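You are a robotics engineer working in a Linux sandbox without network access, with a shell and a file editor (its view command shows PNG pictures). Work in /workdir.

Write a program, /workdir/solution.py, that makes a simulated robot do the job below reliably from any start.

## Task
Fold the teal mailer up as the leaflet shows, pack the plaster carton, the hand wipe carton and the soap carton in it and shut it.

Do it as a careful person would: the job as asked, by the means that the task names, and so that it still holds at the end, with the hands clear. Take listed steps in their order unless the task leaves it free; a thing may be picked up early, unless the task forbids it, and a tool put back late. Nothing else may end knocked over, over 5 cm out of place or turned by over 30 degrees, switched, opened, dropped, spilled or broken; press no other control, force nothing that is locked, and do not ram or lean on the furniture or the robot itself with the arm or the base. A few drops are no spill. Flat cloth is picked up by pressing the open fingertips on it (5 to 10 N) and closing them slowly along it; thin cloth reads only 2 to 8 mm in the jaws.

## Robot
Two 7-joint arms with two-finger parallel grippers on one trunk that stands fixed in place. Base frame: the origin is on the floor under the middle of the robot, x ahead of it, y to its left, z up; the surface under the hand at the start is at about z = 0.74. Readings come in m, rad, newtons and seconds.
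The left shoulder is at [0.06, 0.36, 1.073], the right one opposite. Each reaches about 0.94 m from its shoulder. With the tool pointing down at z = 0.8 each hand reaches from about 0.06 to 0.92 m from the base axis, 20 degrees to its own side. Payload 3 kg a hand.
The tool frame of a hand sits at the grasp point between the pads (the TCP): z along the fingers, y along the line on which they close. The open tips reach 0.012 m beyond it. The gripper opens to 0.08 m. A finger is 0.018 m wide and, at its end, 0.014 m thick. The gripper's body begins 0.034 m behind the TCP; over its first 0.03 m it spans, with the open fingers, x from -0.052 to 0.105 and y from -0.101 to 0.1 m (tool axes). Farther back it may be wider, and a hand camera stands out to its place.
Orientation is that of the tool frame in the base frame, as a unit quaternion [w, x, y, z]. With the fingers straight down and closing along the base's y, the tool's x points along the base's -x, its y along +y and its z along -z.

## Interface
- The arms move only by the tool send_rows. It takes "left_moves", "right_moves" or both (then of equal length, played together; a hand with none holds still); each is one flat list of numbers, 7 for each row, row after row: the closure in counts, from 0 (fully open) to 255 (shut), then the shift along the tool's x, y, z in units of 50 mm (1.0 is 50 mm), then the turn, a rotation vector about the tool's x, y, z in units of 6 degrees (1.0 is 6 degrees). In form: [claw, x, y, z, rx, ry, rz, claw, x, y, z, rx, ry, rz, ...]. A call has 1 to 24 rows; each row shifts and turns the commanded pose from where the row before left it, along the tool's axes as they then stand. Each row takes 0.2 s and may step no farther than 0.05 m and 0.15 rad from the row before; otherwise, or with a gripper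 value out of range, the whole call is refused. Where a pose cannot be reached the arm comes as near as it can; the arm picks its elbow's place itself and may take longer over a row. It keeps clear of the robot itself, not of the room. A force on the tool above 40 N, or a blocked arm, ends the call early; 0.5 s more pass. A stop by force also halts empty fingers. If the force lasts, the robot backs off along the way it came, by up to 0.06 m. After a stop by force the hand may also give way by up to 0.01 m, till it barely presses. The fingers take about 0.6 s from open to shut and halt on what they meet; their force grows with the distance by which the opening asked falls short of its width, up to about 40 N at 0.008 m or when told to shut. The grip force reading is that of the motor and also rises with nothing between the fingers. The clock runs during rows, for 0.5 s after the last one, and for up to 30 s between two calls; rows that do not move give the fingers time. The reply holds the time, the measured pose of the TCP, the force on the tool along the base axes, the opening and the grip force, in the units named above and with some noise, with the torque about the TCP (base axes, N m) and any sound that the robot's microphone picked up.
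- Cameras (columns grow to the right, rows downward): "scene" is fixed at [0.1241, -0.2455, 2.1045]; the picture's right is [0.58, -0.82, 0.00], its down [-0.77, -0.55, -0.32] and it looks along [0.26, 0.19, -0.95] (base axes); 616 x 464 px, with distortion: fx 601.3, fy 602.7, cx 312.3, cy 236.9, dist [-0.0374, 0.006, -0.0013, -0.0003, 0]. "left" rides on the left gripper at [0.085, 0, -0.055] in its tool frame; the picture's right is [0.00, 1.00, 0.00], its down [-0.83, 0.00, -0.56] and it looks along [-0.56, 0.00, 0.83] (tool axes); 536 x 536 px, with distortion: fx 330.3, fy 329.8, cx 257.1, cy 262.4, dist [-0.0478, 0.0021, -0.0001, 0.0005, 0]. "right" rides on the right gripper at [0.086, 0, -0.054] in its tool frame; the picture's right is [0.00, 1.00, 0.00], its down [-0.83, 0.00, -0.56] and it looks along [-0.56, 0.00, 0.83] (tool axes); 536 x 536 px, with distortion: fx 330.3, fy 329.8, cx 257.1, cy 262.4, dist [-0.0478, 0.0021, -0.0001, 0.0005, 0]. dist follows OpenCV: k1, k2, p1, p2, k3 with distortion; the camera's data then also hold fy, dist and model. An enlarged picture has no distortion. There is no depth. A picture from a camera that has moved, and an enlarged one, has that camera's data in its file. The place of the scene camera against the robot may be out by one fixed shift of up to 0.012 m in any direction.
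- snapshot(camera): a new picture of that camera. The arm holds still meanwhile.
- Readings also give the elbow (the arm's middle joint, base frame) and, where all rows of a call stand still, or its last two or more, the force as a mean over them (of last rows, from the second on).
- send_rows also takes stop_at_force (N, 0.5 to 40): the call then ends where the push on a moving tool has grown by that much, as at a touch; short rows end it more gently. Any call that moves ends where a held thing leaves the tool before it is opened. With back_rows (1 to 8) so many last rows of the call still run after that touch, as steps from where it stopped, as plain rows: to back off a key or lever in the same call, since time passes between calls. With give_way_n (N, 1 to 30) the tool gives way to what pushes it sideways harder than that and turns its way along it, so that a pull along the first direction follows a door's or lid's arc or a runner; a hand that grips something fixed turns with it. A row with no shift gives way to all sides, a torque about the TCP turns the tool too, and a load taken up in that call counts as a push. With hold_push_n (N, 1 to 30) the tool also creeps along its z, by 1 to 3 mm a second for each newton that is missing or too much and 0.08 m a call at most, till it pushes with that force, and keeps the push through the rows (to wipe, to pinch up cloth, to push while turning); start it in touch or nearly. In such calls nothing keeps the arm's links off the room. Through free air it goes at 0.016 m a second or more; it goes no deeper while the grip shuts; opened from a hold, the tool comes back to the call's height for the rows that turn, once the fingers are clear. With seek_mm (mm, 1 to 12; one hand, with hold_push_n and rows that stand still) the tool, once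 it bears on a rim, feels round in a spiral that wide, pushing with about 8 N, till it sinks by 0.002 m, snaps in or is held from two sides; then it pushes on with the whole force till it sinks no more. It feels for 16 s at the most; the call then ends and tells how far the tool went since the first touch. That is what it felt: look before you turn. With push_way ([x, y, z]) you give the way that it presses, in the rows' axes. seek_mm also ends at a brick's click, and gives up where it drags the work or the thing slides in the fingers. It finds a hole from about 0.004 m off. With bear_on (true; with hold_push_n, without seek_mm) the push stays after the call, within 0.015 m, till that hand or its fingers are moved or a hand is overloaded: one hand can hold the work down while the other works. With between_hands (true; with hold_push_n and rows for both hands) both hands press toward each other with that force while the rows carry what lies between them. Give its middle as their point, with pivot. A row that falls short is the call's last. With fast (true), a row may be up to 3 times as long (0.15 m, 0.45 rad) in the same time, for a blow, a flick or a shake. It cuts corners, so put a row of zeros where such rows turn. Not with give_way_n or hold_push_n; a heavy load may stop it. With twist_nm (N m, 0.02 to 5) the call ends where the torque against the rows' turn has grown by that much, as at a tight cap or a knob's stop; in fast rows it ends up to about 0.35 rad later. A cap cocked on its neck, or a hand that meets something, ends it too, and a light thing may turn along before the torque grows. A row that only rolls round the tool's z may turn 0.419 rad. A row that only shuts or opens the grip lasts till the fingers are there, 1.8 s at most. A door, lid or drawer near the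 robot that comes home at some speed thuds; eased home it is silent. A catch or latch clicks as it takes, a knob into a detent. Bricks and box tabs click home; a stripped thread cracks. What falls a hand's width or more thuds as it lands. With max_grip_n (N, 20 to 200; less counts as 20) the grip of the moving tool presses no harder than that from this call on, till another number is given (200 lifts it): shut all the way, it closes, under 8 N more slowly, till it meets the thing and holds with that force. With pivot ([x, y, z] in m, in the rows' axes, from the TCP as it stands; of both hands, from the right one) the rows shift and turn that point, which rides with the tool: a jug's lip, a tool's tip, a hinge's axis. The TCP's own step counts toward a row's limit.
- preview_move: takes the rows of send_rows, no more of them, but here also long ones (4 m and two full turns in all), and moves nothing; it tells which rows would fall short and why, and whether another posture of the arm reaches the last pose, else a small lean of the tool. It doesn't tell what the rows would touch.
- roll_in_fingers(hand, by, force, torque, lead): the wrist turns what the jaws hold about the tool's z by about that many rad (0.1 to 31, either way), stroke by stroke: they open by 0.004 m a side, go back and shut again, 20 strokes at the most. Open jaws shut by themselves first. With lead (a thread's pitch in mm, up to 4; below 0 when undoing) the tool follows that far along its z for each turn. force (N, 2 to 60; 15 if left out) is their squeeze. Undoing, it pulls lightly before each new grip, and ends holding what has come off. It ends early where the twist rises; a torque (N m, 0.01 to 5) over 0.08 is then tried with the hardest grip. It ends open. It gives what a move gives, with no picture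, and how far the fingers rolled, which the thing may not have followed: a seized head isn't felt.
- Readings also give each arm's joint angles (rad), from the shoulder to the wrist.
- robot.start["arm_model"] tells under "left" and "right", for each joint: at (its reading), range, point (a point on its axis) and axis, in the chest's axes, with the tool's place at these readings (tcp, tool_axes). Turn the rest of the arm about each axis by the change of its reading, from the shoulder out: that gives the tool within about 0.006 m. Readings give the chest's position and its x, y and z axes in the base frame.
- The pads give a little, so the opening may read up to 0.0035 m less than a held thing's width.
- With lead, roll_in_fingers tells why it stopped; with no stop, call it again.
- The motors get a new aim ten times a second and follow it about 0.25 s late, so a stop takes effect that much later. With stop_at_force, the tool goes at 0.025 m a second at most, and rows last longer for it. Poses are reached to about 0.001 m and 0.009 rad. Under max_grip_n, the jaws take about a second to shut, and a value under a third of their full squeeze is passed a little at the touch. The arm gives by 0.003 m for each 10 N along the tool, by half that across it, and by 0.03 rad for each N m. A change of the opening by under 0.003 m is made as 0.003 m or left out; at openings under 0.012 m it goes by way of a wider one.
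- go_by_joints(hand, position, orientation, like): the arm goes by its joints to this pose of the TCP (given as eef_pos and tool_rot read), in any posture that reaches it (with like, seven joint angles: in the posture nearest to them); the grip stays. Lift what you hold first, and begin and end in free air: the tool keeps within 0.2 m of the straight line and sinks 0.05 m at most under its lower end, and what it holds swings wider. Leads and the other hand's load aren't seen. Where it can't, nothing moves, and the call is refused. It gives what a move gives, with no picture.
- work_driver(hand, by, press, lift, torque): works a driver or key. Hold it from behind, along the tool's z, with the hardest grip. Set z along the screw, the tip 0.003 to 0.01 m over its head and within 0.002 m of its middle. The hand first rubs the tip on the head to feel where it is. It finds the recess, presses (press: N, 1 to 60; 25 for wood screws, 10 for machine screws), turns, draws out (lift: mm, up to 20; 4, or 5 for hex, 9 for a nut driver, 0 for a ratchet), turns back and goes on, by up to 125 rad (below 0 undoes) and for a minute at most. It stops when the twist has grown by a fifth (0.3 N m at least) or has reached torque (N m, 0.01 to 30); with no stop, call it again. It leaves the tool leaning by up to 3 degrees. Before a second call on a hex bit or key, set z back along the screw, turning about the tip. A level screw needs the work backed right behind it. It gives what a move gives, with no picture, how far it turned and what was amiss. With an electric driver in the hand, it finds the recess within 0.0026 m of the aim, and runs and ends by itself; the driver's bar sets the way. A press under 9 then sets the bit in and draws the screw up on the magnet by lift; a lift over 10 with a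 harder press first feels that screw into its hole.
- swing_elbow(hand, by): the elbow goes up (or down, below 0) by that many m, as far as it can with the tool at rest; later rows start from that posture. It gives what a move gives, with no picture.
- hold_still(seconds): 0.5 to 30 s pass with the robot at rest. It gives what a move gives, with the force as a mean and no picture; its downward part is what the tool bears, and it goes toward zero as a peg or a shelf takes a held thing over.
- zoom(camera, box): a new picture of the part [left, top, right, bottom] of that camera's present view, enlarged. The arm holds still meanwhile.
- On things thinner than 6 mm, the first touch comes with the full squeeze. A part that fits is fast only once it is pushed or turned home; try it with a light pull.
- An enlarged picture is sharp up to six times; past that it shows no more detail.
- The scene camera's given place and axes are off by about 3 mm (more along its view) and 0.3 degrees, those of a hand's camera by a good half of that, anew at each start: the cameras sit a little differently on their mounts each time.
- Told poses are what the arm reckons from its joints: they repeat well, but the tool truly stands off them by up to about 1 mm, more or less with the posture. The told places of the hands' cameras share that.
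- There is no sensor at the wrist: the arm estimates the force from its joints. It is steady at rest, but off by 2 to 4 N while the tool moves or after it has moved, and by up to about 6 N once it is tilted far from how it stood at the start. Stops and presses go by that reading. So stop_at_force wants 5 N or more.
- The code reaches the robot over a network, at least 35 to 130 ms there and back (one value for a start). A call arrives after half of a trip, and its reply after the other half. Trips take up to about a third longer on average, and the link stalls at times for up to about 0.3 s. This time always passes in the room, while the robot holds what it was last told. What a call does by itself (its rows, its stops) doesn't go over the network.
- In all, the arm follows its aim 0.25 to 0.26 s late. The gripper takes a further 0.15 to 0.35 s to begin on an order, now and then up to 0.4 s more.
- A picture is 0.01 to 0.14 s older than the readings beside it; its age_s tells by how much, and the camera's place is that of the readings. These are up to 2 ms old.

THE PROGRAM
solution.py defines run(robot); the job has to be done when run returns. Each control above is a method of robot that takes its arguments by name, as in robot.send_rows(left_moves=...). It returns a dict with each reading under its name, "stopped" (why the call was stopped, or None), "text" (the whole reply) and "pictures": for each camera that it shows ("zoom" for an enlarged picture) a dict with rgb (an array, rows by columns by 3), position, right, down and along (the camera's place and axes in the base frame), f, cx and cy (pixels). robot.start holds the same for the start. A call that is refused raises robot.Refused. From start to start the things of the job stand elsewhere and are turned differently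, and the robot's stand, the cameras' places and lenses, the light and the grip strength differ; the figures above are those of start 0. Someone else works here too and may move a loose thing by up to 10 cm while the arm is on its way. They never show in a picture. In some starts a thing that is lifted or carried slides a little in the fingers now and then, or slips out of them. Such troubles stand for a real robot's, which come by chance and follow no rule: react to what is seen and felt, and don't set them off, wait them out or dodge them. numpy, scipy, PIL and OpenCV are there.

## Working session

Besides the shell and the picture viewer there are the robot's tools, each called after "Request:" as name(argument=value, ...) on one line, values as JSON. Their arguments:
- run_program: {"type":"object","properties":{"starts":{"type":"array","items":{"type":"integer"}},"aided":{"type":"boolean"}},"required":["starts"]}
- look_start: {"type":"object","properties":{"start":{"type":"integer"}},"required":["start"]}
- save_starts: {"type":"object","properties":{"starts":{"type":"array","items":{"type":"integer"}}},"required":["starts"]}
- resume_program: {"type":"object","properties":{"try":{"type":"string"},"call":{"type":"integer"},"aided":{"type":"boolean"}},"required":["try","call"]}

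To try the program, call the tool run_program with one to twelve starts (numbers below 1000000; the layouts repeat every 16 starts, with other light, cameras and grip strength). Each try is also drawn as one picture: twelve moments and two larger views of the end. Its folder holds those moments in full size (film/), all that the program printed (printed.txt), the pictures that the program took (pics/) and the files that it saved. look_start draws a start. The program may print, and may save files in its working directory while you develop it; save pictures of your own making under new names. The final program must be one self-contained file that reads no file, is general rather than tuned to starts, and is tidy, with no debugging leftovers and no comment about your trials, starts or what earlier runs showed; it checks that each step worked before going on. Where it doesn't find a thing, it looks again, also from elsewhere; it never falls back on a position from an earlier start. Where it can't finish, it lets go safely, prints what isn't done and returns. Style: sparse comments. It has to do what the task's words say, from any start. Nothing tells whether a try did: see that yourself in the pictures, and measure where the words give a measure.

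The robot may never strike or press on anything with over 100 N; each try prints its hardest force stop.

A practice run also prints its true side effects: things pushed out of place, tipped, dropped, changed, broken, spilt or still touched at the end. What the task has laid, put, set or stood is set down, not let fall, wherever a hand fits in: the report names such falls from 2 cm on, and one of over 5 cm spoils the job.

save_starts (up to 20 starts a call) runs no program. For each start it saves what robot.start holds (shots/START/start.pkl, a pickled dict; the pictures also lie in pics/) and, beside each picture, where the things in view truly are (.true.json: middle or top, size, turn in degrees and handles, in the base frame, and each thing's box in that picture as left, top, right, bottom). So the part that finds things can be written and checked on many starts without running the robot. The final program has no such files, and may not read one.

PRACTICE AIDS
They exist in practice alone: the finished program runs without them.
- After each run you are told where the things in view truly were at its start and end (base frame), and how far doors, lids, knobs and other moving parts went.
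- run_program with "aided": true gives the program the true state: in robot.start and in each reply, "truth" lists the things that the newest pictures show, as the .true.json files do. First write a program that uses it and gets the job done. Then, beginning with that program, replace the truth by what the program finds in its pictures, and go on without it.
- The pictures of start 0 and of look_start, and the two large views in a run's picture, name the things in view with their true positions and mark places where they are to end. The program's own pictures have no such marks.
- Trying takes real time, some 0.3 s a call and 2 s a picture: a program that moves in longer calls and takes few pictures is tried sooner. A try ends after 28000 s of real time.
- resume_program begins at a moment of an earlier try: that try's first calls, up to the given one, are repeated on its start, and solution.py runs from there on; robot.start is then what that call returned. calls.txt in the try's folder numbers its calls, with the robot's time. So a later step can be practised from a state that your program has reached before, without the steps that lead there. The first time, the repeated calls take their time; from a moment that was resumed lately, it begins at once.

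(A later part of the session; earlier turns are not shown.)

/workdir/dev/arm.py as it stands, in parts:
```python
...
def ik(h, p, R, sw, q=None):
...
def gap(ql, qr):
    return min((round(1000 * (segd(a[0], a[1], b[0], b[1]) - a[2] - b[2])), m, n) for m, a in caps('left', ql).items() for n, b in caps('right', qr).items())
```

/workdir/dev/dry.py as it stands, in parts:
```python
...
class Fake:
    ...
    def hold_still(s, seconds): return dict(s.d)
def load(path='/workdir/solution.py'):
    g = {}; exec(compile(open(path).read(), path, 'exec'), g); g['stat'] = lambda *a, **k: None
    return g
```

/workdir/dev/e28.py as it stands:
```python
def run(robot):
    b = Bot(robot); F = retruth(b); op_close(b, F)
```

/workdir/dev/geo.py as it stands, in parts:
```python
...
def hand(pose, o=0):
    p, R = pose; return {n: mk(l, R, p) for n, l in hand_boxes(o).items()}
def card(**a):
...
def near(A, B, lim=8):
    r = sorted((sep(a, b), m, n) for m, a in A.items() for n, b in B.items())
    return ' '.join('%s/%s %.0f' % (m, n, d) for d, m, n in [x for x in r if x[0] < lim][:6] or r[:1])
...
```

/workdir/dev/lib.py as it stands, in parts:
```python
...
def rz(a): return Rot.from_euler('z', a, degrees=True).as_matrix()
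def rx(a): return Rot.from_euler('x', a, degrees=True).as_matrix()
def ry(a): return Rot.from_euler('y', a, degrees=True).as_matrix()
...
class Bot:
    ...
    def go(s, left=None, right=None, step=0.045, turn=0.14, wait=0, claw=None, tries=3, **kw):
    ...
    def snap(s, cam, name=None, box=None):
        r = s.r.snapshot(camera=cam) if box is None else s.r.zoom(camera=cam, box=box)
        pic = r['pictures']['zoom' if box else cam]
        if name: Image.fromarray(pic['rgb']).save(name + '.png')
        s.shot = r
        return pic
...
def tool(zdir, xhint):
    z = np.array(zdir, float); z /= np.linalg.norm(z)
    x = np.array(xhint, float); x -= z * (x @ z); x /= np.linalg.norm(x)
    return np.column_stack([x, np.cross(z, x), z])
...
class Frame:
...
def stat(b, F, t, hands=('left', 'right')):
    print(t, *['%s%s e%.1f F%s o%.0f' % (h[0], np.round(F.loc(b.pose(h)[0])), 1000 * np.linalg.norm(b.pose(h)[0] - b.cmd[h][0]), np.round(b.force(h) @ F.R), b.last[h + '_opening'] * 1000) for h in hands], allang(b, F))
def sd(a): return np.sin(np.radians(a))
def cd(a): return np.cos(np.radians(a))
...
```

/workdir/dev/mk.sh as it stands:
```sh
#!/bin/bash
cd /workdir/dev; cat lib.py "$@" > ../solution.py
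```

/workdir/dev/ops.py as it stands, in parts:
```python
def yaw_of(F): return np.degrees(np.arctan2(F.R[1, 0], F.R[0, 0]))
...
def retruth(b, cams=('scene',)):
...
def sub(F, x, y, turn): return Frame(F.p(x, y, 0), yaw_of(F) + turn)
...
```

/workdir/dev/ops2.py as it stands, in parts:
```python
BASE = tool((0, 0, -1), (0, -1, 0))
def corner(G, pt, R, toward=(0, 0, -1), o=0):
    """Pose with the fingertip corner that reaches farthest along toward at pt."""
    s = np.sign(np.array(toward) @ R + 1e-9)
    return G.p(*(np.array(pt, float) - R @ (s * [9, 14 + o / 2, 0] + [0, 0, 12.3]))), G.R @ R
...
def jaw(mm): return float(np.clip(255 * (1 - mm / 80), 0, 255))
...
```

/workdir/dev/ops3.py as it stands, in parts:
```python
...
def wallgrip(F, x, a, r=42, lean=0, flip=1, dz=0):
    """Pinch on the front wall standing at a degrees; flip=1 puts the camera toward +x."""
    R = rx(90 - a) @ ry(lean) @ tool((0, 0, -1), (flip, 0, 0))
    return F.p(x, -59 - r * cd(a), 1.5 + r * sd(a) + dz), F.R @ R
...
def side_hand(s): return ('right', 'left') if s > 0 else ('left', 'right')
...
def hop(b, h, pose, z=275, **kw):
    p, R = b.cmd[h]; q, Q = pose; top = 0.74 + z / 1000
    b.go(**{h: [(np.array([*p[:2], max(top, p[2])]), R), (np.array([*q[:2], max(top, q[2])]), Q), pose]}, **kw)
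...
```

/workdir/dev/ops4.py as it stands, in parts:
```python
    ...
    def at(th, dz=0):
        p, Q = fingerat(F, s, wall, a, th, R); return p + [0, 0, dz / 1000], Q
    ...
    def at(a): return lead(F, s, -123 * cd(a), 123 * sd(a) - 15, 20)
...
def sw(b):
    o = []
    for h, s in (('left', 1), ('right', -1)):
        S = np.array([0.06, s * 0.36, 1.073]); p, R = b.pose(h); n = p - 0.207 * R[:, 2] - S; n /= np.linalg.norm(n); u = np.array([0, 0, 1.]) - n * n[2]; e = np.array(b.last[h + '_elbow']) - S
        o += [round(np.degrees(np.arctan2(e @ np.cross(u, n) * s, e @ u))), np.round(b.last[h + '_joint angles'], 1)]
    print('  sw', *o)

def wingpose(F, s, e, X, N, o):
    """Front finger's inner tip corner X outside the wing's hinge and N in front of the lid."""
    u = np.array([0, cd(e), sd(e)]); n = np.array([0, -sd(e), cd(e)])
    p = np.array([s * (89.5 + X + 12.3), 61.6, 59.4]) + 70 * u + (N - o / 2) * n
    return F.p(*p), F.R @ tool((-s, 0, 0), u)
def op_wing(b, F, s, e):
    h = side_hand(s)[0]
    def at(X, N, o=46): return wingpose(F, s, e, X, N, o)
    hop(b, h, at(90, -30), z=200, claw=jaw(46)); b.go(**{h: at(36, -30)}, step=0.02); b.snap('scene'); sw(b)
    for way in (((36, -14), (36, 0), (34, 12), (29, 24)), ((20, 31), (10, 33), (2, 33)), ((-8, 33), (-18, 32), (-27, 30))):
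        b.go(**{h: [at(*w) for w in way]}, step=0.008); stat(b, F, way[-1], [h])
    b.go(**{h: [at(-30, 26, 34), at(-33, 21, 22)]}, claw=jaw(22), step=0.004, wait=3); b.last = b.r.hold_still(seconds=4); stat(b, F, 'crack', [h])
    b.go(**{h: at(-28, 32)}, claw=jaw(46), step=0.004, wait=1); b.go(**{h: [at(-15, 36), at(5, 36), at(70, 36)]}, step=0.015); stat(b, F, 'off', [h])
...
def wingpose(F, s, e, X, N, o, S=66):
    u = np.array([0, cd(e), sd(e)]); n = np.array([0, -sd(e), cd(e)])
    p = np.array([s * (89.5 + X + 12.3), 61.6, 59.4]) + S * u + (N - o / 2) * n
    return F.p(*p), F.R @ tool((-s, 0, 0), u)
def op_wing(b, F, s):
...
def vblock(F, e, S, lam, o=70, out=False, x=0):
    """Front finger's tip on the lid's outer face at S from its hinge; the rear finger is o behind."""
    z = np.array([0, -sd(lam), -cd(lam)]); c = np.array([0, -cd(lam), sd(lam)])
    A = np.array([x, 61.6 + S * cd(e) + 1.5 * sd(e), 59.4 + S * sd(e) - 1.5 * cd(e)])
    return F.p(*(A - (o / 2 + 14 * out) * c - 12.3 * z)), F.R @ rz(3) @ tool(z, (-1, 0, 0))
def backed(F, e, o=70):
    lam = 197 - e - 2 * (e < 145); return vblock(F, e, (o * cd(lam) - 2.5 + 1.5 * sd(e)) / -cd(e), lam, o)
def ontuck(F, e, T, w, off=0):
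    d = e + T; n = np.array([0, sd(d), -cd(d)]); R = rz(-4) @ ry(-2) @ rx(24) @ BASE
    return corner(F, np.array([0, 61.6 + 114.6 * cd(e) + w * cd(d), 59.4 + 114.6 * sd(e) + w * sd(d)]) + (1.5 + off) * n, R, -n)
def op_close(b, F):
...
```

```bash
cd /workdir; grep -n snapshot runs/063_start13/calls.txt | tail -8; cat dev/geo.py | head -60; cat dev/d2.py; cat dev/arm.py
```

```text
216:216 380.0 s snapshot
217:217 380.1 s snapshot
222:222 389.1 s snapshot
246:246 435.7 s snapshot
253:253 450.3 s snapshot
266:266 477.8 s snapshot
273:273 492.2 s snapshot
287:287 523.4 s snapshot
"""Offline clearance model (mailer frame, mm)."""
import numpy as np
from lib import rx, ry, rz, tool, sd, cd
from PIL import Image, ImageDraw
def hand_boxes(o):
    B = {}
    for s in (1, -1):
        B['tip%+d' % s] = ((-9, 9), sorted((s * o / 2, s * (o / 2 + 14))), (-12, 12.3))
        B['fing%+d' % s] = ((-10.5, 10.5), sorted((s * o / 2, s * (o / 2 + 24.5))), (-37, -20))
        B['mid%+d' % s] = ((-10, 10), sorted((s * o / 2, s * (o / 2 + 18))), (-20, -12))
    B['palm'] = ((-21, 21), (-102, 102), (-50, -36))
    B['body'] = ((-31, 31), (-102, 102), (-110, -50))
    B['box'] = ((-52, -31), (-16, 16), (-87, -48))
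    B['cam'] = ((31, 105), (-22, 22), (-90, -52))
    B['wrist'] = ((-44, 44), (-44, 44), (-230, -110))
    return B
def mk(lims, R, p):
    L = np.array(lims, float); return (np.array(p) + R @ L.mean(1), R, (L[:, 1] - L[:, 0]) / 2)
def hand(pose, o=0):
    p, R = pose; return {n: mk(l, R, p) for n, l in hand_boxes(o).items()}
def card(**a):
    g = lambda k: a.get(k, 0); P = {}; Z = (-1.5, 1.5); I = np.eye(3); o = np.array([0, 0, 1.5])
    P['floor'] = mk(((-100, 100), (-58.5, 58.5), Z), I, o)
    for nm, s in (('F', -1), ('B', 1)):
        R = rx(s * g(nm)); p = o + [0, s * 59, 0]
        P[nm] = mk(((-97, 97), sorted((0, s * 58.5)), Z), R, p)
        for e, t in (('l', -1), ('r', 1)):
            n = e + nm.lower() + 'e'; Q = R @ ry(-t * g(n)); q = p + R @ [t * 97.3, 0, 0]
            P[n] = mk((sorted((0, t * 33)), sorted((s * 3.5, s * 56)), Z), Q, q); P[n + '2'] = mk((sorted((t * 33, t * 55)), sorted((s * 3.5, s * 46)), Z), Q, q)
        if s == 1:
            p = p + R @ [0, 58, 0]; R = R @ rx(g('Lid')); P['Lid'] = mk(((-89.5, 89.5), (0, 114.6), Z), R, p)
            P['T'] = mk(((-86, 86), (0, 52), Z), R @ rx(g('T')), p + R @ [0, 114.6, 0])
            for e, t in (('lw', -1), ('rw', 1)):
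                Q = R @ ry(-t * g(e)); q = p + R @ [t * 89.5, 0, 0]
                P[e] = mk((sorted((0, t * 25)), (15, 104), Z), Q, q); P[e + '2'] = mk((sorted((t * 25, t * 50)), (38, 95), Z), Q, q)
    for e, t in (('l', -1), ('r', 1)):
        p = o + [t * 100.7, 0, 0]; R = I
        for n, L, w in (('o', 58, 61), ('t', 6.9, 59), ('i', 57.5, 56)):
            R = R @ ry(-t * g(e + n)); P[e + n] = mk((sorted((0, t * L)), (-w, w), Z), R, p); p = p + R @ [t * L, 0, 0]
    return P
def sep(a, b):
    (c1, R1, h1), (c2, R2, h2) = a, b
    A = np.vstack([R1.T, R2.T, np.cross(R1.T[:, None], R2.T[None]).reshape(9, 3)]); n = np.linalg.norm(A, axis=1); A = A[n > 1e-6] / n[n > 1e-6, None]
    return np.max(abs(A @ (c2 - c1)) - abs(A @ R1) @ h1 - abs(A @ R2) @ h2)
def near(A, B, lim=8):
    r = sorted((sep(a, b), m, n) for m, a in A.items() for n, b in B.items())
    return ' '.join('%s/%s %.0f' % (m, n, d) for d, m, n in [x for x in r if x[0] < lim][:6] or r[:1])
TABLE = {'table': mk(((-900, 900), (-900, 900), (-50, 0)), np.eye(3), (0, 0, 0))}
def T(x, y, z, zdir=(0, 0, -1), xh=(0, -1, 0)): return np.array([x, y, z], float), tool(zdir, xh)
def draw(groups, out, scale=1.1):
    im = Image.new('RGB', (1500, 520), 'white'); d = ImageDraw.Draw(im)
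    for k, (i, j, cy) in enumerate(((0, 2, 450), (1, 2, 450), (0, 1, 300))):
        for G, col in zip(groups, ('teal', 'red', 'blue', 'orange')):
            for c, R, h in G.values():
                V = np.array([[x, y, z] for x in (-1, 1) for y in (-1, 1) for z in (-1, 1)]); W = c + (V * h) @ R.T
                for a in range(8):
                    for b in range(a):
                        if abs(V[a] - V[b]).sum() == 2: d.line([(250 + 500 * k + scale * W[n][i], cy - scale * W[n][j]) for n in (a, b)], fill=col)
    im.save(out)
from dry import load
from arm import *
import geo
g = load(); globals().update({k: v for k, v in g.items() if k not in ('ik','sw') and k[:2] != '__'})
F = Frame((0.51, -0.03), -20)
def loc(P): return F.loc(P[0]), F.R.T @ P[1]
for e, T, L, R in ((62, 40, vblock(F, 62, 105, 55, out=True), None), (100, 40, vblock(F, 100, 102, 55, out=True), None), (140, 40, backed(F, 140), ontuck(F, 140, 40, 34)), (140, 108, backed(F, 140), ontuck(F, 140, 108, 34)), (162, 99, backed(F, 162), ontuck(F, 162, 99, 22)), (180, 90, backed(F, 180), None)):
    C = geo.card(F=87.4, B=87.4, Lid=e - 87.4, T=T, lw=88, rw=88, lfe=90, rfe=90, lbe=90, rbe=90, lo=90, lt=82, li=97, ro=90, rt=82, ri=97); C.update(geo.TABLE)
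    hl = geo.hand(loc(L), 70); print(e, T, 'L', geo.near(hl, C, 12))
    if R: hr = geo.hand(loc(R), 0); print('   R', geo.near(hr, C, 12), '| LR', geo.near(hl, hr, 20))
    for w in (20, 50):
        q, er, m = ik('left', *L, w); print('     ', w, q.round(1), er.round(3), 'j%d %.2f' % (m.argmin() + 1, m.min()), end=' ')
        if R: q2, er, m = ik('right', *R, w); print(q2.round(1), 'j%d %.2f' % (m.argmin() + 1, m.min()), gap(q, q2), end='')
        print()
import pickle, numpy as np
from scipy.spatial.transform import Rotation as Rot
from dry import fk
M = pickle.load(open('/workdir/shots/13/start.pkl', 'rb'))['arm_model']
M['right']['range'][6] = [-2.07694, 3.64774]
SG = {'left': 1, 'right': -1}
def swivel(h, P):
    S, E, W = P[0], P[3], P[4]; n = (W - S) / np.linalg.norm(W - S); up = np.array([0, 0, 1.]) - n * n[2]; up /= np.linalg.norm(up)
    return np.arctan2((E - S) @ np.cross(up, n) * SG[h], (E - S) @ up)
def ik(h, p, R, sw, q=None):
    q = np.array([-0.9, 0.6, 1.5, 2.2, -0.5, 1.0, 0.0]) if q is None else q.copy()
    def err(q):
        x, Q, P, A = fk(M[h], q); return np.r_[p - x, Rot.from_matrix(R @ Q.T).as_rotvec() * 0.3, (np.radians(sw) - swivel(h, P)) * 0.2], x, P, A
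    for i in range(60):
        e, x, P, A = err(q)
        if np.linalg.norm(e) < 2e-4: break
        js = [(e[6] - err(q + 1e-4 * np.eye(7)[k])[0][6]) / 1e-4 for k in range(7)]
        J = np.vstack([np.cross(A, x - P).T, A.T * 0.3, js]); d = J.T @ np.linalg.solve(J @ J.T + 2e-4 * np.eye(7), e); q = q + d * min(1, 0.4 / abs(d).max())
    lo, hi = np.array(M[h]['range']).T; q[6] = (q[6] - (lo[6] + hi[6]) / 2 + np.pi) % (2 * np.pi) - np.pi + (lo[6] + hi[6]) / 2
    return q, np.linalg.norm(e), np.minimum(q - lo, hi - q)
def caps(h, q):
    x, Q, P, A = fk(M[h], q); E, W = P[3], P[4]; f = A[4] * np.sign(A[4] @ (W - E)); n = -SG[h] * A[5]; z = Q[:, 2]
    return {'upper': (P[0], P[2], .065), 'elbow': (E - .06 * A[3], E + .06 * A[3], .06), 'fore': (W - .38 * f, W - .22 * f, .06), 'brk': (W - .18 * f + .065 * n, W + .085 * n, .04), 'w6': (W - .01 * n, W + .085 * n, .048), 'w7': (x - .26 * z, x - .12 * z, .048)}
def segd(a, b, c, d):
    t = np.linspace(0, 1, 12)[:, None]; return np.linalg.norm((a + t * (b - a))[:, None] - (c + t * (d - c))[None], axis=2).min()
def gap(ql, qr):
    return min((round(1000 * (segd(a[0], a[1], b[0], b[1]) - a[2] - b[2])), m, n) for m, a in caps('left', ql).items() for n, b in caps('right', qr).items())
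```

```bash
cd /workdir; cat >> dev/ops4.py <<'EOF'
def mid(F, s, a=89, dz=0, r=40): return wallgrip(F, -s * 24, a, r, -s * 7, -s, dz)
def grab_front(b, F, s, a=89):
    H = side_hand(s)[1]
    hop(b, H, mid(F, s, a, r=110), z=200, claw=jaw(36)); b.go(**{H: mid(F, s, a)}, step=0.02)
    b.go(**{H: mid(F, s, a)}, claw=255, wait=3); b.go(**{H: mid(F, s, a, dz=-2)}, step=0.002)
def drop_front(b, F, s, a=89):
    H = side_hand(s)[1]
    b.go(**{H: mid(F, s, a)}, claw=jaw(36), wait=3); b.go(**{H: [mid(F, s, a, r=90), mid(sub(F, 0, -40, 0), s, a, r=150)]})
def turn_box(b, F, s, goal, a=89):
    H = side_hand(s)[1]; c = F.o[:2]; y0 = yaw_of(F); n = 16
    Gs = [Frame(c + (goal.o[:2] - c) * k / n, y0 + (yaw_of(goal) - y0) * k / n) for k in range(1, n + 1)]
    b.go(**{H: [mid(G, s, a, dz=2) for G in Gs] + [mid(goal, s, a)]}); return goal
EOF
cat > dev/e27.py <<'EOF'
def run(robot):
    b = Bot(robot)
    F = retruth(b); grab_front(b, F, -1); op_wing(b, F, -1); hop(b, 'left', F.at(-400, -20, 250), z=200)
    drop_front(b, F, -1); hop(b, 'right', F.at(400, -120, 250), z=200); F = retruth(b)
    grab_front(b, F, 1); op_wing(b, F, 1); hop(b, 'right', F.at(400, -120, 250), z=200)
    F = turn_box(b, F, 1, Frame((0.51, -0.03), -20)); drop_front(b, F, 1); hop(b, 'left', F.at(-100, 250, 275, xh=(-1, 0, 0)))
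    F = retruth(b); op_close(b, F)
EOF
dev/mk.sh ops.py ops2.py ops3.py ops4.py e27.py
cat > dev/d3.py <<'EOF'
from dry import load
from arm import *
import geo
g = load(); globals().update({k: v for k, v in g.items() if k not in ('ik','sw') and k[:2] != '__'})
F = Frame((0.526, -0.063), -91)
def loc(P): return F.loc(P[0]), F.R.T @ P[1]
for s in (-1, 1):
  h, H = side_hand(s)
  for X, N, o in ((36, 0, 46), (2, 34, 46), (-34, 18, 19)):
    A = wingpose(F, s, 90, X, N, o); B = mid(F, s)
    C = geo.card(F=89, B=89, Lid=0, T=43, lw=88, rw=88, lfe=90, rfe=90, lbe=90, rbe=90, lo=90, lt=82, li=97, ro=90, rt=82, ri=97)
    ha, hb = geo.hand(loc(A), o), geo.hand(loc(B), 3)
    print(s, X, geo.near(hb, C, 15), '|', geo.near(ha, hb, 20))
    for w in (20, 50):
        q = {h: ik(h, *A, w)[0], H: ik(H, *B, w)[0]}; print('   ', w, gap(q['left'], q['right']))
EOF
cd dev; python3 d3.py
```

```text
-1 36 tip-1/F -0 mid-1/F -0 tip+1/F 0 mid+1/F 0 fing+1/F 0 fing-1/F 0 | tip+1/box 105
    20 (236, 'w7', 'w7')
    50 (236, 'w7', 'w7')
-1 2 tip-1/F -0 mid-1/F -0 tip+1/F 0 mid+1/F 0 fing+1/F 0 fing-1/F 0 | tip+1/box 72
    20 (192, 'w7', 'w7')
    50 (192, 'w7', 'w7')
-1 -34 tip-1/F -0 mid-1/F -0 tip+1/F 0 mid+1/F 0 fing+1/F 0 fing-1/F 0 | tip+1/wrist 49
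    20 (160, 'w7', 'w7')
    50 (160, 'w7', 'w7')
1 36 tip+1/F -0 mid+1/F -0 tip-1/F 0 mid-1/F 0 fing+1/F 0 fing-1/F 0 | tip-1/box 105
    20 (236, 'w7', 'w7')
    50 (236, 'w7', 'w7')
1 2 tip+1/F -0 mid+1/F -0 tip-1/F 0 mid-1/F 0 fing+1/F 0 fing-1/F 0 | tip-1/box 72
    20 (192, 'w7', 'w7')
    50 (192, 'w7', 'w7')
1 -34 tip+1/F -0 mid+1/F -0 tip-1/F 0 mid-1/F 0 fing+1/F 0 fing-1/F 0 | tip-1/wrist 49
    20 (160, 'w7', 'w7')
    50 (160, 'w7', 'w7')
```

Request:
resume_program(try="063_start13", call=246, aided=true)

```text
start 13: the program ran to its end; ended at 574 s after 64 calls; force stops 1, the hardest at 40 N; side effects: none; picture: runs/065_start13/film.png
truly, at the start (base frame, m): teal mailer middle [0.502, -0.188, 0.741], turned -4.0 degrees; plaster carton middle [0.44, -0.409, 0.748], turned 51.0 degrees; teal mailer inside top [0.502, -0.184, 0.743], turned -4.0 degrees; hand wipe carton middle [0.551, -0.38, 0.748], turned -34.0 degrees; soap carton middle [0.475, 0.255, 0.748], turned -96.0 degrees; teal mailer front wall middle [0.496, -0.276, 0.741], turned to 0.0 degrees (shut 90.0, open 0.0); teal mailer tuck flap middle [0.519, 0.068, 0.741], turned to -0.0 degrees (shut 90.0, open 0.0); teal mailer left front ear middle [0.373, -0.267, 0.741], turned to -0.0 degrees (shut 90.0, open 0.0); teal mailer lid middle [0.513, -0.014, 0.741], turned to -0.0 degrees (shut 90.0, open 0.0); teal mailer left lid wing middle [0.403, -0.006, 0.741], turned to 0.0 degrees (shut 90.0, open 0.0); teal mailer right front ear middle [0.619, -0.283, 0.741], turned to -0.0 degrees (shut 90.0, open 0.0); teal mailer back wall middle [0.508, -0.1, 0.741], turned to -0.0 degrees (shut 90.0, open 0.0); teal mailer right lid wing middle [0.624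, -0.02, 0.741], turned to 0.0 degrees (shut 90.0, open 0.0); teal mailer left back ear middle [0.384, -0.094, 0.741], turned to 0.0 degrees (shut 90.0, open 0.0); teal mailer left outer wall middle [0.372, -0.18, 0.741], turned to -0.0 degrees (shut 90.0, open 0.0); teal mailer left wall top middle [0.34, -0.178, 0.741], turned to -0.0 degrees (shut 90.0, open 0.0)
truly, at the end (base frame, m): teal mailer middle [0.508, -0.034, 0.741], turned -20.0 degrees; plaster carton middle [0.469, -0.012, 0.751], turned 69.0 degrees; teal mailer inside top [0.509, -0.03, 0.743], turned -20.0 degrees; hand wipe carton middle [0.548, -0.041, 0.751], turned 71.0 degrees; soap carton middle [0.509, -0.022, 0.768], turned -110.0 degrees; teal mailer tuck flap middle [0.488, -0.091, 0.865], turned to 39.5 degrees (shut 90.0, open 0.0); teal mailer front wall middle [0.488, -0.09, 0.77], turned to 90.0 degrees (shut 90.0, open 0.0); teal mailer lid middle [0.512, -0.024, 0.833], turned to 52.7 degrees (shut 90.0, open 0.0); teal mailer left lid wing middle [0.423, -0.006, 0.817], turned to 89.2 degrees (shut 90.0, open 0.0); teal mailer right lid wing middle [0.592, -0.067, 0.817], turned to 88.8 degrees (shut 90.0, open 0.0); teal mailer left front ear middle [0.405, -0.032, 0.769], turned to 89.5 degrees (shut 90.0, open 0.0); teal mailer left wall top middle [0.416, -0.001, 0.8], turned to 86.5 degrees (shut 90.0, open 0.0); teal mailer right wall top middle [0.6, -0.067, 0.8], turned to 81.7 degrees (shut 90.0, open 0.0); teal mailer left inner wall middle [0.42, -0.003, 0.771], turned to 92.7 degrees (shut 90.0, open 0.0); teal mailer right inner wall middle [0.596, -0.066, 0.772], turned to 97.5 degrees (shut 90.0, open 0.0); teal mailer left outer wall middle [0.413, 0.0, 0.771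], turned to 89.5 degrees (shut 90.0, open 0.0)
truly, parts that move: teal mailer front wall turns from 90 (shut) to 0 (open) degrees: 0 at the start, 0 to 91.3 on the way, 90 at the end; teal mailer tuck flap turns from 90 (shut) to 0 (open) degrees: -0 at the start, -0 to 97.1 on the way, 39.5 at the end; teal mailer left front ear turns from 90 (shut) to 0 (open) degrees: -0 at the start, -0 to 89.5 on the way, 89.5 at the end; teal mailer lid turns from 90 (shut) to 0 (open) degrees: -0 at the start, -27.4 to 86.4 on the way, 52.7 at the end; teal mailer left lid wing turns from 90 (shut) to 0 (open) degrees: 0 at the start, 0 to 154.2 on the way, 89.2 at the end; teal mailer right front ear turns from 90 (shut) to 0 (open) degrees: -0 at the start, -0 to 89.5 on the way, 89.5 at the end; teal mailer back wall turns from 90 (shut) to 0 (open) degrees: -0 at the start, -0 to 91.3 on the way, 91.3 at the end; teal mailer right lid wing turns from 90 (shut) to 0 (open) degrees: 0 at the start, 0 to 152.7 on the way, 88.8 at the end
STOPPED t=442 row 1 (right hand): the force on the tool passed its limit at 40 N (t
(29, 26) l[-133.   60.  125.] e2.1 F[-2.  6.  0.] o46 F=91 B=91 Lid=10 lfe=90 rfe=90 lo=90 lt=87 li=93 ro=90 rt=82 ri=97 lw=33 M[-1. -0.  4.] -0 t3
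(2, 34) l[-105.   51.  126.] e1.3 F[-2.  3.  1.] o46 Lid=3 lw=88 M[ 0. -0.  4.] -0 t2
(-27, 30) l[-75.  55. 126.] e1.1 F[-4.  2.  2.] o46 F=89 Lid=-5 T=45 lw=132 M[-0.  1.  1.] -0 t0
crack l[-68.  53. 126.] e1.0 F[-1.  1. -0.] o19 Lid=-2 lw=154 M[-0.  1.  2.] -0 t0
off l[-172.   48.  126.] e1.3 F[0. 2. 1.] o46 Lid=-5 lw=90 M[-0.  1.  1.] -0 t0
(29, 26) r[133.  60. 125.] e2.5 F[ 4.  4. -6.] o45 F=91 rw=32 M[-0.  0.  4.] -0 t2
(2, 34) r[106.  51. 125.] e1.9 F[ 5.  2. -4.] o46 Lid=4 rw=85 M[-0.  1.  3.] -0 t2
(-27, 30) r[ 75.  54. 126.] e1.1 F[ 5. -0. -3.] o46 F=89 Lid=-2 rw=130 M[-2.  1.  1.] 1 t0
crack r[ 69.  53. 126.] e1.7 F[ 5.  2. -4.] o19 Lid=-0 rw=153 M[-2.  1.  2.] 1 t0
off r[172.  49. 125.] e0.1 F[ 2.  2. -5.] o46 rw=89 M[-1.  1.  2.] 1 t0
  NOTE the left wrist leant on something, up to 6 N
  sw 13 [-0.3  0.6  0.5  2.1  0.9  0.9 -0.8] 41 [-1.5  0.7  1.9  2.6 -0.9  1.  -0.2]
(100, 102) l[ -0.  83. 126.] e1.1 F[3. 2. 1.] o70 Lid=8 T=47 M[-0. -1.  1.] -0 t0
(124, 82) l[ 1. 55. 95.] e0.9 F[1. 3. 4.] o70 Lid=29 M[ 0. -2.  1.] -0 t0
140 l[ 1. 55. 72.] e1.3 F[3. 2. 6.] o70 Lid=40 M[-0. -4.  1.] -0 t0
70 l[ 0. 53. 71.] e1.0 F[1. 1. 1.] o70 r[ 13. -71. 126.] e1.2 F[ 0.  1. -1.] o0 Lid=54 T=60 M[-1. -2.  1.] -0 t0
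108 l[ 0. 55. 71.] e1.3 F[1. 3. 1.] o70 r[ 13. -57. 111.] e2.5 F[ 2. -6.  2.] o0 Lid=56 T=97 M[-2.  6.  1.] 1 t0
(152, 108, 29) l[ 1. 50. 70.] e1.9 F[ 1.  5. -0.] o70 r[ 13. -62.  94.] e2.5 F[ 1. -4.  1.] o0 Lid=65 T=94 M[-2.  6.  1.] 1 t0
(162, 99, 22) l[ 0. 44. 68.] e1.5 F[-0.  6. -1.] o70 r[ 13. -68.  82.] e2.0 F[ 1. -4. -2.] o0 Lid=72 T=86 M[-3.  5.  1.] 1 t0
left it l[ 0. 42. 69.] e0.3 F[2. 1. 2.] o70 r[  -0. -201.  200.] e0.7 F[ 0.  0. -2.] o0 T=48 M[-3.  3.  1.] 1 t0
shut l[ 1. 34. 65.] e3.1 F[-1.  3.  8.] o70 Lid=86 T=40 M[-2. -4.  1.] 1 t0
clear Lid=53 M[-2. -4.  1.] 1 t0
later  M[-2. -4.  1.] 1 t0
```

```bash
cd /workdir; grep -n snapshot runs/065_start13/calls.txt | tail -5; cat >> dev/ops4.py <<'EOF'
def op_close(b, F):
    hop(b, 'right', F.at(0, -200, 220), z=220, claw=255); hop(b, 'left', vblock(F, 80, 105, 55, out=True), claw=jaw(70)); b.snap('scene')
    b.go(left=[vblock(F, e, S, 55, out=True) for e, S in ((90, 104), (100, 102), (108, 98), (116, 92), (124, 82))], step=0.012)
    b.go(left=[vblock(F, 132, 59, 55), backed(F, 140)], step=0.008); stat(b, F, 140, ['left'])
    b.go(right=[ontuck(F, 140, 30, 34, 50), ontuck(F, 140, 30, 34, 5)]); b.snap('scene')
    for T0, T1 in ((30, 80), (80, 126)):
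        b.go(right=[ontuck(F, 140, T, 34) for T in np.linspace(T0, T1, 6)], step=0.006); stat(b, F, T1)
    for way in (((144, 126, 33), (148, 125, 31), (152, 124, 29)), ((156, 122, 26), (159, 118, 24), (162, 114, 22))):
        b.go(left=[backed(F, e) for e, T, w in way for _ in (0,)], right=[ontuck(F, *v) for v in way]); stat(b, F, way[-1])
    b.go(right=ontuck(F, 162, 99, 22, 15), step=0.005); b.go(right=F.at(0, -200, 200)); stat(b, F, 'left it')
    b.go(left=[backed(F, e) for e in (165, 168, 171, 174, 177, 180, 181)]); b.last = b.r.hold_still(seconds=5); stat(b, F, 'shut', ['left'])
    p, R = b.cmd['left']; b.go(left=(p + F.R @ [0, 0.01, 0.04], R), step=0.005); b.go(left=F.at(0, 250, 250, xh=(-1, 0, 0))); b.snap('scene'); stat(b, F, 'clear', [])
    b.last = b.r.hold_still(seconds=10); stat(b, F, 'later', [])
EOF
dev/mk.sh ops.py ops2.py ops3.py ops4.py e28.py
```

```text
276:276 495.5 s snapshot
290:290 527.5 s snapshot
293:293 534.8 s snapshot
298:298 541.7 s snapshot
309:309 563.1 s snapshot
```

Request:
resume_program(try="065_start13", call=290, aided=true)

```text
start 13: the program ran to its end; ended at 572 s after 20 calls; force stops 1, the hardest at 40 N; side effects: none; picture: runs/066_start13/film.png
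truly, at the start (base frame, m): teal mailer middle [0.502, -0.188, 0.741], turned -4.0 degrees; plaster carton middle [0.44, -0.409, 0.748], turned 51.0 degrees; teal mailer inside top [0.502, -0.184, 0.743], turned -4.0 degrees; hand wipe carton middle [0.551, -0.38, 0.748], turned -34.0 degrees; soap carton middle [0.475, 0.255, 0.748], turned -96.0 degrees; teal mailer front wall middle [0.496, -0.276, 0.741], turned to 0.0 degrees (shut 90.0, open 0.0); teal mailer tuck flap middle [0.519, 0.068, 0.741], turned to -0.0 degrees (shut 90.0, open 0.0); teal mailer left front ear middle [0.373, -0.267, 0.741], turned to -0.0 degrees (shut 90.0, open 0.0); teal mailer lid middle [0.513, -0.014, 0.741], turned to -0.0 degrees (shut 90.0, open 0.0); teal mailer left lid wing middle [0.403, -0.006, 0.741], turned to 0.0 degrees (shut 90.0, open 0.0); teal mailer right front ear middle [0.619, -0.283, 0.741], turned to -0.0 degrees (shut 90.0, open 0.0); teal mailer back wall middle [0.508, -0.1, 0.741], turned to -0.0 degrees (shut 90.0, open 0.0); teal mailer right lid wing middle [0.624, -0.02, 0.741], turned to 0.0 degrees (shut 90.0, open 0.0); teal mailer left back ear middle [0.384, -0.094, 0.741], turned to 0.0 degrees (shut 90.0, open 0.0); teal mailer left outer wall middle [0.372, -0.18, 0.741], turned to -0.0 degrees (shut 90.0, open 0.0); teal mailer left wall top middle [0.34, -0.178, 0.741], turned to -0.0 degrees (shut 90.0, open 0.0)
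truly, at the end (base frame, m): teal mailer middle [0.496, -0.07, 0.741], turned -19.0 degrees; plaster carton middle [0.458, -0.05, 0.751], turned 71.0 degrees; teal mailer inside top [0.497, -0.066, 0.743], turned -19.0 degrees; hand wipe carton middle [0.535, -0.076, 0.751], turned 72.0 degrees; soap carton middle [0.497, -0.058, 0.768], turned -109.0 degrees; teal mailer tuck flap middle [0.48, -0.117, 0.862], turned to 73.4 degrees (shut 90.0, open 0.0); teal mailer front wall middle [0.477, -0.126, 0.77], turned to 89.4 degrees (shut 90.0, open 0.0); teal mailer lid middle [0.501, -0.056, 0.838], turned to 46.9 degrees (shut 90.0, open 0.0); teal mailer left lid wing middle [0.411, -0.041, 0.823], turned to 88.6 degrees (shut 90.0, open 0.0); teal mailer right lid wing middle [0.581, -0.099, 0.823], turned to 88.9 degrees (shut 90.0, open 0.0); teal mailer left wall top middle [0.404, -0.038, 0.8], turned to 86.5 degrees (shut 90.0, open 0.0); teal mailer right wall top middle [0.589, -0.102, 0.8], turned to 81.7 degrees (shut 90.0, open 0.0); teal mailer left inner wall middle [0.407, -0.039, 0.771], turned to 92.7 degrees (shut 90.0, open 0.0); teal mailer right inner wall middle [0.585, -0.1, 0.772], turned to 97.5 degrees (shut 90.0, open 0.0); teal mailer left outer wall middle [0.401, -0.037, 0.771], turned to 89.5 degrees (shut 90.0, open 0.0); teal mailer right outer wall middle [0.592, -0.103, 0.771], turned to 89.6 degrees (shut 90.0, open 0.0)
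truly, parts that move: teal mailer front wall turns from 90 (shut) to 0 (open) degrees: 0 at the start, 0 to 91.3 on the way, 89.4 at the end; teal mailer tuck flap turns from 90 (shut) to 0 (open) degrees: -0 at the start, -0 to 144 on the way, 73.4 at the end; teal mailer left front ear turns from 90 (shut) to 0 (open) degrees: -0 at the start, -0 to -0 on the way, -0 at the end; teal mailer lid turns from 90 (shut) to 0 (open) degrees: -0 at the start, -27.4 to 78.9 on the way, 46.9 at the end; teal mailer left lid wing turns from 90 (shut) to 0 (open) degrees: 0 at the start, 0 to 154.2 on the way, 88.6 at the end; teal mailer right front ear turns from 90 (shut) to 0 (open) degrees: -0 at the start, -0 to -0 on the way, -0 at the end; teal mailer back wall turns from 90 (shut) to 0 (open) degrees: -0 at the start, -0 to 91.3 on the way, 91.3 at the end; teal mailer right lid wing turns from 90 (shut) to 0 (open) degrees: 0 at the start, 0 to 152.7 on the way, 88.9 at the end
140 l[-0. 55. 73.] e1.5 F[2. 0. 7.] o70 F=89 B=91 Lid=35 T=46 lo=90 lt=86 ro=90 rt=82 ri=98 lw=89 rw=89 M[-1. -9.  1.] 1 t0
80 l[-0. 54. 72.] e0.5 F[1. 1. 1.] o70 r[ 12. -68. 120.] e1.0 F[-1. -3. -1.] o0 Lid=9 T=77 M[  0. -36.   1.] 2 t0
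126 l[-0. 55. 72.] e1.4 F[0. 2. 2.] o70 r[ 12. -45. 107.] e1.5 F[-0. -3. -0.] o0 Lid=6 T=103 M[  1. -37.   1.] 2 t0
(152, 124, 29) l[ 1. 53. 75.] e6.9 F[ 0. 11. 10.] o70 r[ 13. -54.  93.] e1.6 F[ 1. -6.  3.] o0 Lid=13 T=120 lw=88 M[  1. -37.   1.] 2 t0
(162, 114, 22) l[ 2. 48. 78.] e11.1 F[-4. 13. 22.] o70 r[ 13. -63.  79.] e3.1 F[ 1. -8. -4.] o0 Lid=24 T=144 M[  1. -37.   1.] 2 t0
left it l[ 0. 42. 72.] e2.9 F[3. 2. 7.] o70 r[   1. -199.  199.] e1.8 F[-1.  1. -1.] o0 Lid=36 T=74 M[ -0. -41.   1.] 2 t0
shut l[ 1. 33. 66.] e4.3 F[1. 2. 8.] o70 Lid=79 M[ -0. -41.   1.] 2 t0
clear Lid=47 M[ -1. -42.   1.] 2 t0
later  M[ -1. -42.   1.] 2 t0
```

```bash
cd /workdir; sed -n '276,290p' runs/065_start13/calls.txt | cut -c1-60 | tr '\n' ';'
cat >> dev/ops4.py <<'EOF'
RB = rz(4) @ ry(2) @ rx(-28) @ rz(180) @ BASE
def onlid(F, e, S, off=0):
    n = np.array([0, sd(e), -cd(e)]); return corner(F, np.array([0, 60 + S * cd(e), 59.5 + S * sd(e)]) + (1.5 + off) * n, RB, -n)
def vgrip(F, y, z, o, lam=28, rear=False):
    """Front (or rear) finger's inner tip corner at y, z."""
    d = np.array([0, sd(lam), -cd(lam)]); c = np.array([0, cd(lam), sd(lam)])
    return F.p(*(np.array([0, y, z]) + (-1 if rear else 1) * o / 2 * c - 12.3 * d)), F.R @ rz(3) @ tool(d, (1, 0, 0))
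def tuckpt(e, T, w, off=0):
    d = e + T; off += 1.5 + max(0, 14 * sd(208 - d))
    return 60 + 114.6 * cd(e) + w * cd(d) + off * sd(d), 59.5 + 114.6 * sd(e) + w * sd(d) - off * cd(d)
def op_plough(b, F):
    hop(b, 'left', onlid(F, 80, 100, 20), claw=255); b.snap('scene')
    b.go(left=[onlid(F, e, 100) for e in np.linspace(80, 150, 15)], wait=3); stat(b, F, 'ploughed', ['left'])
    b.go(left=[onlid(F, e, 100) for e in np.linspace(150, 100, 6)] + [corner(F, (0, 85, 130), RB, (0, -1, -1)), corner(F, (0, 70, 28), RB, (0, -1, -1))]); stat(b, F, 'behind', ['left'])
def op_close(b, F):
    b.go(left=corner(F, (0, 61.5, 28), RB, (0, -1, -1)), step=0.004)
    hop(b, 'right', vgrip(F, *tuckpt(122, 45, 32, 30), 42), z=230, claw=jaw(42)); b.snap('scene'); stat(b, F, 'ready'); sw(b)
    for way in (((122, 45, 32), (126, 52, 32), (130, 62, 32), (133, 72, 32)), ((135, 84, 32), (137, 96, 32), (139, 108, 32), (141, 116, 32)), ((146, 116, 32), (151, 116, 31), (155, 114, 29)), ((159, 110, 26), (163, 104, 23))):
        b.go(right=[vgrip(F, *tuckpt(*v), 42) for v in way], step=0.006); stat(b, F, way[-1])
    y, z = tuckpt(163, 104, 23); y += 42 * cd(28); z += 42 * sd(28)
    b.go(right=vgrip(F, y, z - 3, 42, rear=True), step=0.003)
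    b.go(right=[vgrip(F, y, z - 3, o, rear=True) for o in (42, 52, 62, 72)], claw=jaw(72), wait=2); stat(b, F, 'open', ['right'])
    b.go(right=vgrip(F, y - 10, 66, 72, 20, rear=True), step=0.005); stat(b, F, 'near', ['right'])
    b.go(right=vgrip(F, y - 10, 58, 72, 20, rear=True), step=0.002); b.last = b.r.hold_still(seconds=5); stat(b, F, 'shut', ['right'])
    b.go(right=vgrip(F, y - 20, 110, 72, 20, rear=True), step=0.006); b.go(left=corner(F, (0, 80, 40), RB, (0, -1, -1)), step=0.01)
    hop(b, 'right', F.at(400, -120, 250), z=200); hop(b, 'left', F.at(-400, -20, 250), z=200); b.snap('scene'); stat(b, F, 'clear', [])
    b.last = b.r.hold_still(seconds=10); stat(b, F, 'later', [])
EOF
cat > dev/e28.py <<'EOF'
def run(robot):
    b = Bot(robot); F = retruth(b); b.claw['left'] = 255; drop_front(b, F, 1); op_plough(b, F); op_close(b, retruth(b))
EOF
dev/mk.sh ops.py ops2.py ops3.py ops4.py e28.py
cat > dev/d3.py <<'EOF'
from dry import load
from arm import *
import geo
g = load(); globals().update({k: v for k, v in g.items() if k not in ('ik','sw') and k[:2] != '__'})
F = Frame((0.526, -0.063), -91)
def loc(P): return F.loc(P[0]), F.R.T @ P[1]
BS = corner(F, (0, 61.5, 28), RB, (0, -1, -1))
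for e, T, L, R, o in ((80, 45, onlid(F, 80, 100), None, 0), (150, 45, onlid(F, 150, 100), None, 0), (122, 45, BS, vgrip(F, *tuckpt(122, 45, 32), 42), 42), (141, 116, BS, vgrip(F, *tuckpt(141, 116, 32), 42), 42), (155, 114, BS, vgrip(F, *tuckpt(155, 114, 29), 42), 42), (163, 104, BS, vgrip(F, *tuckpt(163, 104, 23), 42), 42), (180, 90, BS, vgrip(F, -25, 61, 72, 20, True), 72)):
    C = geo.card(F=89, B=89, Lid=e - 89, T=T, lw=88, rw=88, lfe=90, rfe=90, lbe=90, rbe=90, lo=90, lt=82, li=97, ro=90, rt=82, ri=97); C.update(geo.TABLE)
    hl = geo.hand(loc(L), 0); print(e, T, 'L', geo.near(hl, C, 10))
    if R: hr = geo.hand(loc(R), o); print('   R', geo.near(hr, C, 10), '| LR', geo.near(hl, hr, 20))
    for w in (10, 45):
        q, er, m = ik('left', *L, w); print('     ', w, q.round(1), er.round(3), 'j%d %.2f' % (m.argmin() + 1, m.min()), end=' ')
        if R: q2, er, m = ik('right', *R, w); print(q2.round(1), 'j%d %.2f' % (m.argmin() + 1, m.min()), gap(q, q2), end='')
        print()
EOF
cd dev; python3 d3.py
```

```text
276 495.5 s snapshot;277 497.5 s send_rows;278 499.2 s send_rows;279 501.0 s send_rows;280 502.7 s send_rows;281 504.5 s send_rows;282 509.0 s hold_still;283 510.9 s send_rows;284 513.3 s send_rows;285 517.4 s send_rows;286 521.4 s send_rows;287 523.1 s send_rows;288 524.5 s send_rows;289 527.5 s send_rows;290 527.5 s snapshot;80 45 L tip-1/Lid -0 tip+1/Lid 1 tip-1/T 5 tip+1/T 6
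      10 [ 0.5  1.1  0.2  0.8  0.1  1.7 -2.5] 0.0 j2 0.64 
      45 [ 0.2  1.2  0.8  0.8 -0.5  1.7 -2.3] 0.0 j2 0.51 
150 45 L tip-1/Lid 0 tip+1/Lid 0
      10 [ 0.5  0.8  0.3  1.5  0.1  1.3 -2.4] 0.0 j2 0.98 
      45 [-0.   1.   1.   1.5 -0.5  1.3 -2.1] 0.0 j2 0.69 
122 45 L tip-1/B 1 tip+1/B 2
   R tip+1/T -0 | LR box/tip-1 81
      10 [ 0.5  1.2  0.2  0.9  0.1  1.4 -2.5] 0.0 j2 0.55 [-0.5  0.2  1.   2.4 -1.2  0.4 -0. ] j4 0.63 (-5, 'brk', 'w7')
      45 [ 0.2  1.3  0.8  0.9 -0.5  1.5 -2.3] 0.0 j2 0.39 [-0.8  0.8  1.5  2.4 -1.6  0.9  0.1] j4 0.66 (23, 'brk', 'w7')
141 116 L tip-1/B 1 tip+1/B 2
   R tip+1/T -0 tip-1/Lid 7 | LR box/tip-1 47
      10 [ 0.5  1.2  0.2  0.9  0.1  1.4 -2.5] 0.0 j2 0.55 [-0.   0.3  0.6  2.4 -1.5  0.4  0.3] j4 0.67 (33, 'brk', 'w7')
      45 [ 0.2  1.3  0.8  0.9 -0.5  1.5 -2.3] 0.0 j2 0.39 [-0.7  0.8  1.3  2.4 -1.8  0.9  0.2] j4 0.66 (52, 'brk', 'w7')
155 114 L tip-1/B 1 tip+1/B 2
   R tip+1/T -0 tip-1/Lid 5 | LR box/tip-1 44
      10 [ 0.5  1.2  0.2  0.9  0.1  1.4 -2.5] 0.0 j2 0.55 [ 0.   0.4  0.5  2.4 -1.6  0.4  0.4] j4 0.68 (48, 'brk', 'w7')
      45 [ 0.2  1.3  0.8  0.9 -0.5  1.5 -2.3] 0.0 j2 0.39 [-0.6  0.8  1.2  2.4 -1.8  0.9  0.3] j4 0.66 (68, 'brk', 'w7')
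163 104 L tip-1/B 1 tip+1/B 2
   R tip+1/T -0 tip+1/F 4 tip-1/Lid 5 | LR box/palm 48
      10 [ 0.5  1.2  0.2  0.9  0.1  1.4 -2.5] 0.0 j2 0.55 [ 0.1  0.4  0.5  2.4 -1.6  0.4  0.4] j4 0.68 (57, 'brk', 'w6')
      45 [ 0.2  1.3  0.8  0.9 -0.5  1.5 -2.3] 0.0 j2 0.39 [-0.6  0.9  1.2  2.4 -1.9  0.9  0.3] j4 0.65 (77, 'brk', 'w7')
180 90 L tip-1/B 1 tip+1/B 2
   R tip-1/Lid 0 | LR box/palm 40
      10 [ 0.5  1.2  0.2  0.9  0.1  1.4 -2.5] 0.0 j2 0.55 [ 0.1  0.4  0.4  2.4 -1.5  0.3  0.3] j4 0.67 (56, 'brk', 'w7')
      45 [ 0.2  1.3  0.8  0.9 -0.5  1.5 -2.3] 0.0 j2 0.39 [-0.6  0.9  1.1  2.4 -1.8  0.8  0.2] j4 0.66 (85, 'brk', 'w7')
```

```bash
cd /workdir; sed -i 's/F.R @ rz(3) @ tool(d, (1, 0, 0))/F.R @ rz(3) @ tool(d, (-1, 0, 0))/' dev/ops4.py
cat > dev/e28.py <<'EOF'
def run(robot):
    b = Bot(robot); F = retruth(b); op_plough(b, F); op_close(b, retruth(b))
EOF
sed -i "s/hop(b, 'right', F.at(400, -120, 250), z=200); hop(b, 'left', F.at(-400, -20, 250), z=200); b.snap('scene'); stat(b, F, 'clear', \[\])/hop(b, 'right', F.at(0, -330, 250, xh=(-1, 0, 0)), z=200); hop(b, 'left', F.at(-100, 330, 250, xh=(-1, 0, 0)), z=200); b.snap('scene'); stat(b, F, 'clear', [])/" dev/ops4.py
dev/mk.sh ops.py ops2.py ops3.py ops4.py e28.py; cd dev; sed -i 's/F = Frame((0.526, -0.063), -91)/F = Frame((0.51, -0.03), -20)/' d3.py; python3 d3.py | grep -v "L tip"
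```

```text
      10 [-0.   0.4  0.5  2.1  0.5  0.7 -1.8] 0.0 j4 0.91 
      45 [-0.7  0.9  1.2  2.1 -0.5  0.7 -1.1] 0.0 j2 0.87 
      10 [ 0.3  0.5  0.4  2.1  0.6  0.5 -1.7] 0.0 j4 0.98 
      45 [-0.4  0.9  1.1  2.1 -0.6  0.5 -0.9] 0.0 j2 0.79 
   R tip-1/T -0 | LR box/tip+1 81
      10 [ 0.2  0.6  0.3  2.1  0.7  0.5 -2. ] 0.0 j4 0.98 [-0.4  0.2  1.   2.4  0.6  0.2  0.3] j4 0.59 (53, 'w6', 'w7')
      45 [-0.5  1.   0.9  2.1 -0.6  0.5 -1.1] 0.0 j2 0.70 [-0.9  0.8  1.4  2.4 -1.1  0.4  1.5] j4 0.65 (143, 'w6', 'w7')
   R tip-1/T -0 tip+1/Lid 7 | LR box/tip+1 47
      10 [ 0.2  0.6  0.3  2.1  0.7  0.5 -2. ] 0.0 j4 0.98 [ 0.1  0.3  0.6  2.4  1.   0.1 -0.1] j4 0.64 (49, 'brk', 'w6')
      45 [-0.5  1.   0.9  2.1 -0.6  0.5 -1.1] 0.0 j2 0.70 [-0.8  0.9  1.1  2.4 -1.3  0.3  1.6] j4 0.68 (135, 'w7', 'w7')
   R tip-1/T -0 tip+1/Lid 5 | LR box/tip+1 44
      10 [ 0.2  0.6  0.3  2.1  0.7  0.5 -2. ] 0.0 j4 0.98 [ 0.2  0.4  0.5  2.4  1.2  0.1 -0.3] j4 0.66 (36, 'w6', 'w6')
      45 [-0.5  1.   0.9  2.1 -0.6  0.5 -1.1] 0.0 j2 0.70 [-0.7  0.9  1.1  2.3 -1.4  0.3  1.7] j4 0.69 (136, 'w7', 'w7')
   R tip-1/T -0 tip-1/F 4 tip+1/Lid 5 | LR box/palm 48
      10 [ 0.2  0.6  0.3  2.1  0.7  0.5 -2. ] 0.0 j4 0.98 [ 0.2  0.4  0.5  2.4  1.3  0.1 -0.3] j4 0.67 (33, 'w6', 'w6')
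      45 [-0.5  1.   0.9  2.1 -0.6  0.5 -1.1] 0.0 j2 0.70 [-0.7  0.9  1.   2.3 -1.4  0.3  1.7] j4 0.69 (140, 'w7', 'w7')
   R tip+1/Lid 0 | LR box/palm 40
      10 [ 0.2  0.6  0.3  2.1  0.7  0.5 -2. ] 0.0 j4 0.98 [0.2 0.4 0.4 2.4 0.8 0.1 0. ] j4 0.61 (50, 'w6', 'w6')
      45 [-0.5  1.   0.9  2.1 -0.6  0.5 -1.1] 0.0 j2 0.70 [-0.7  0.9  1.   2.4 -1.4  0.4  1.7] j4 0.69 (143, 'w7', 'w7')
```

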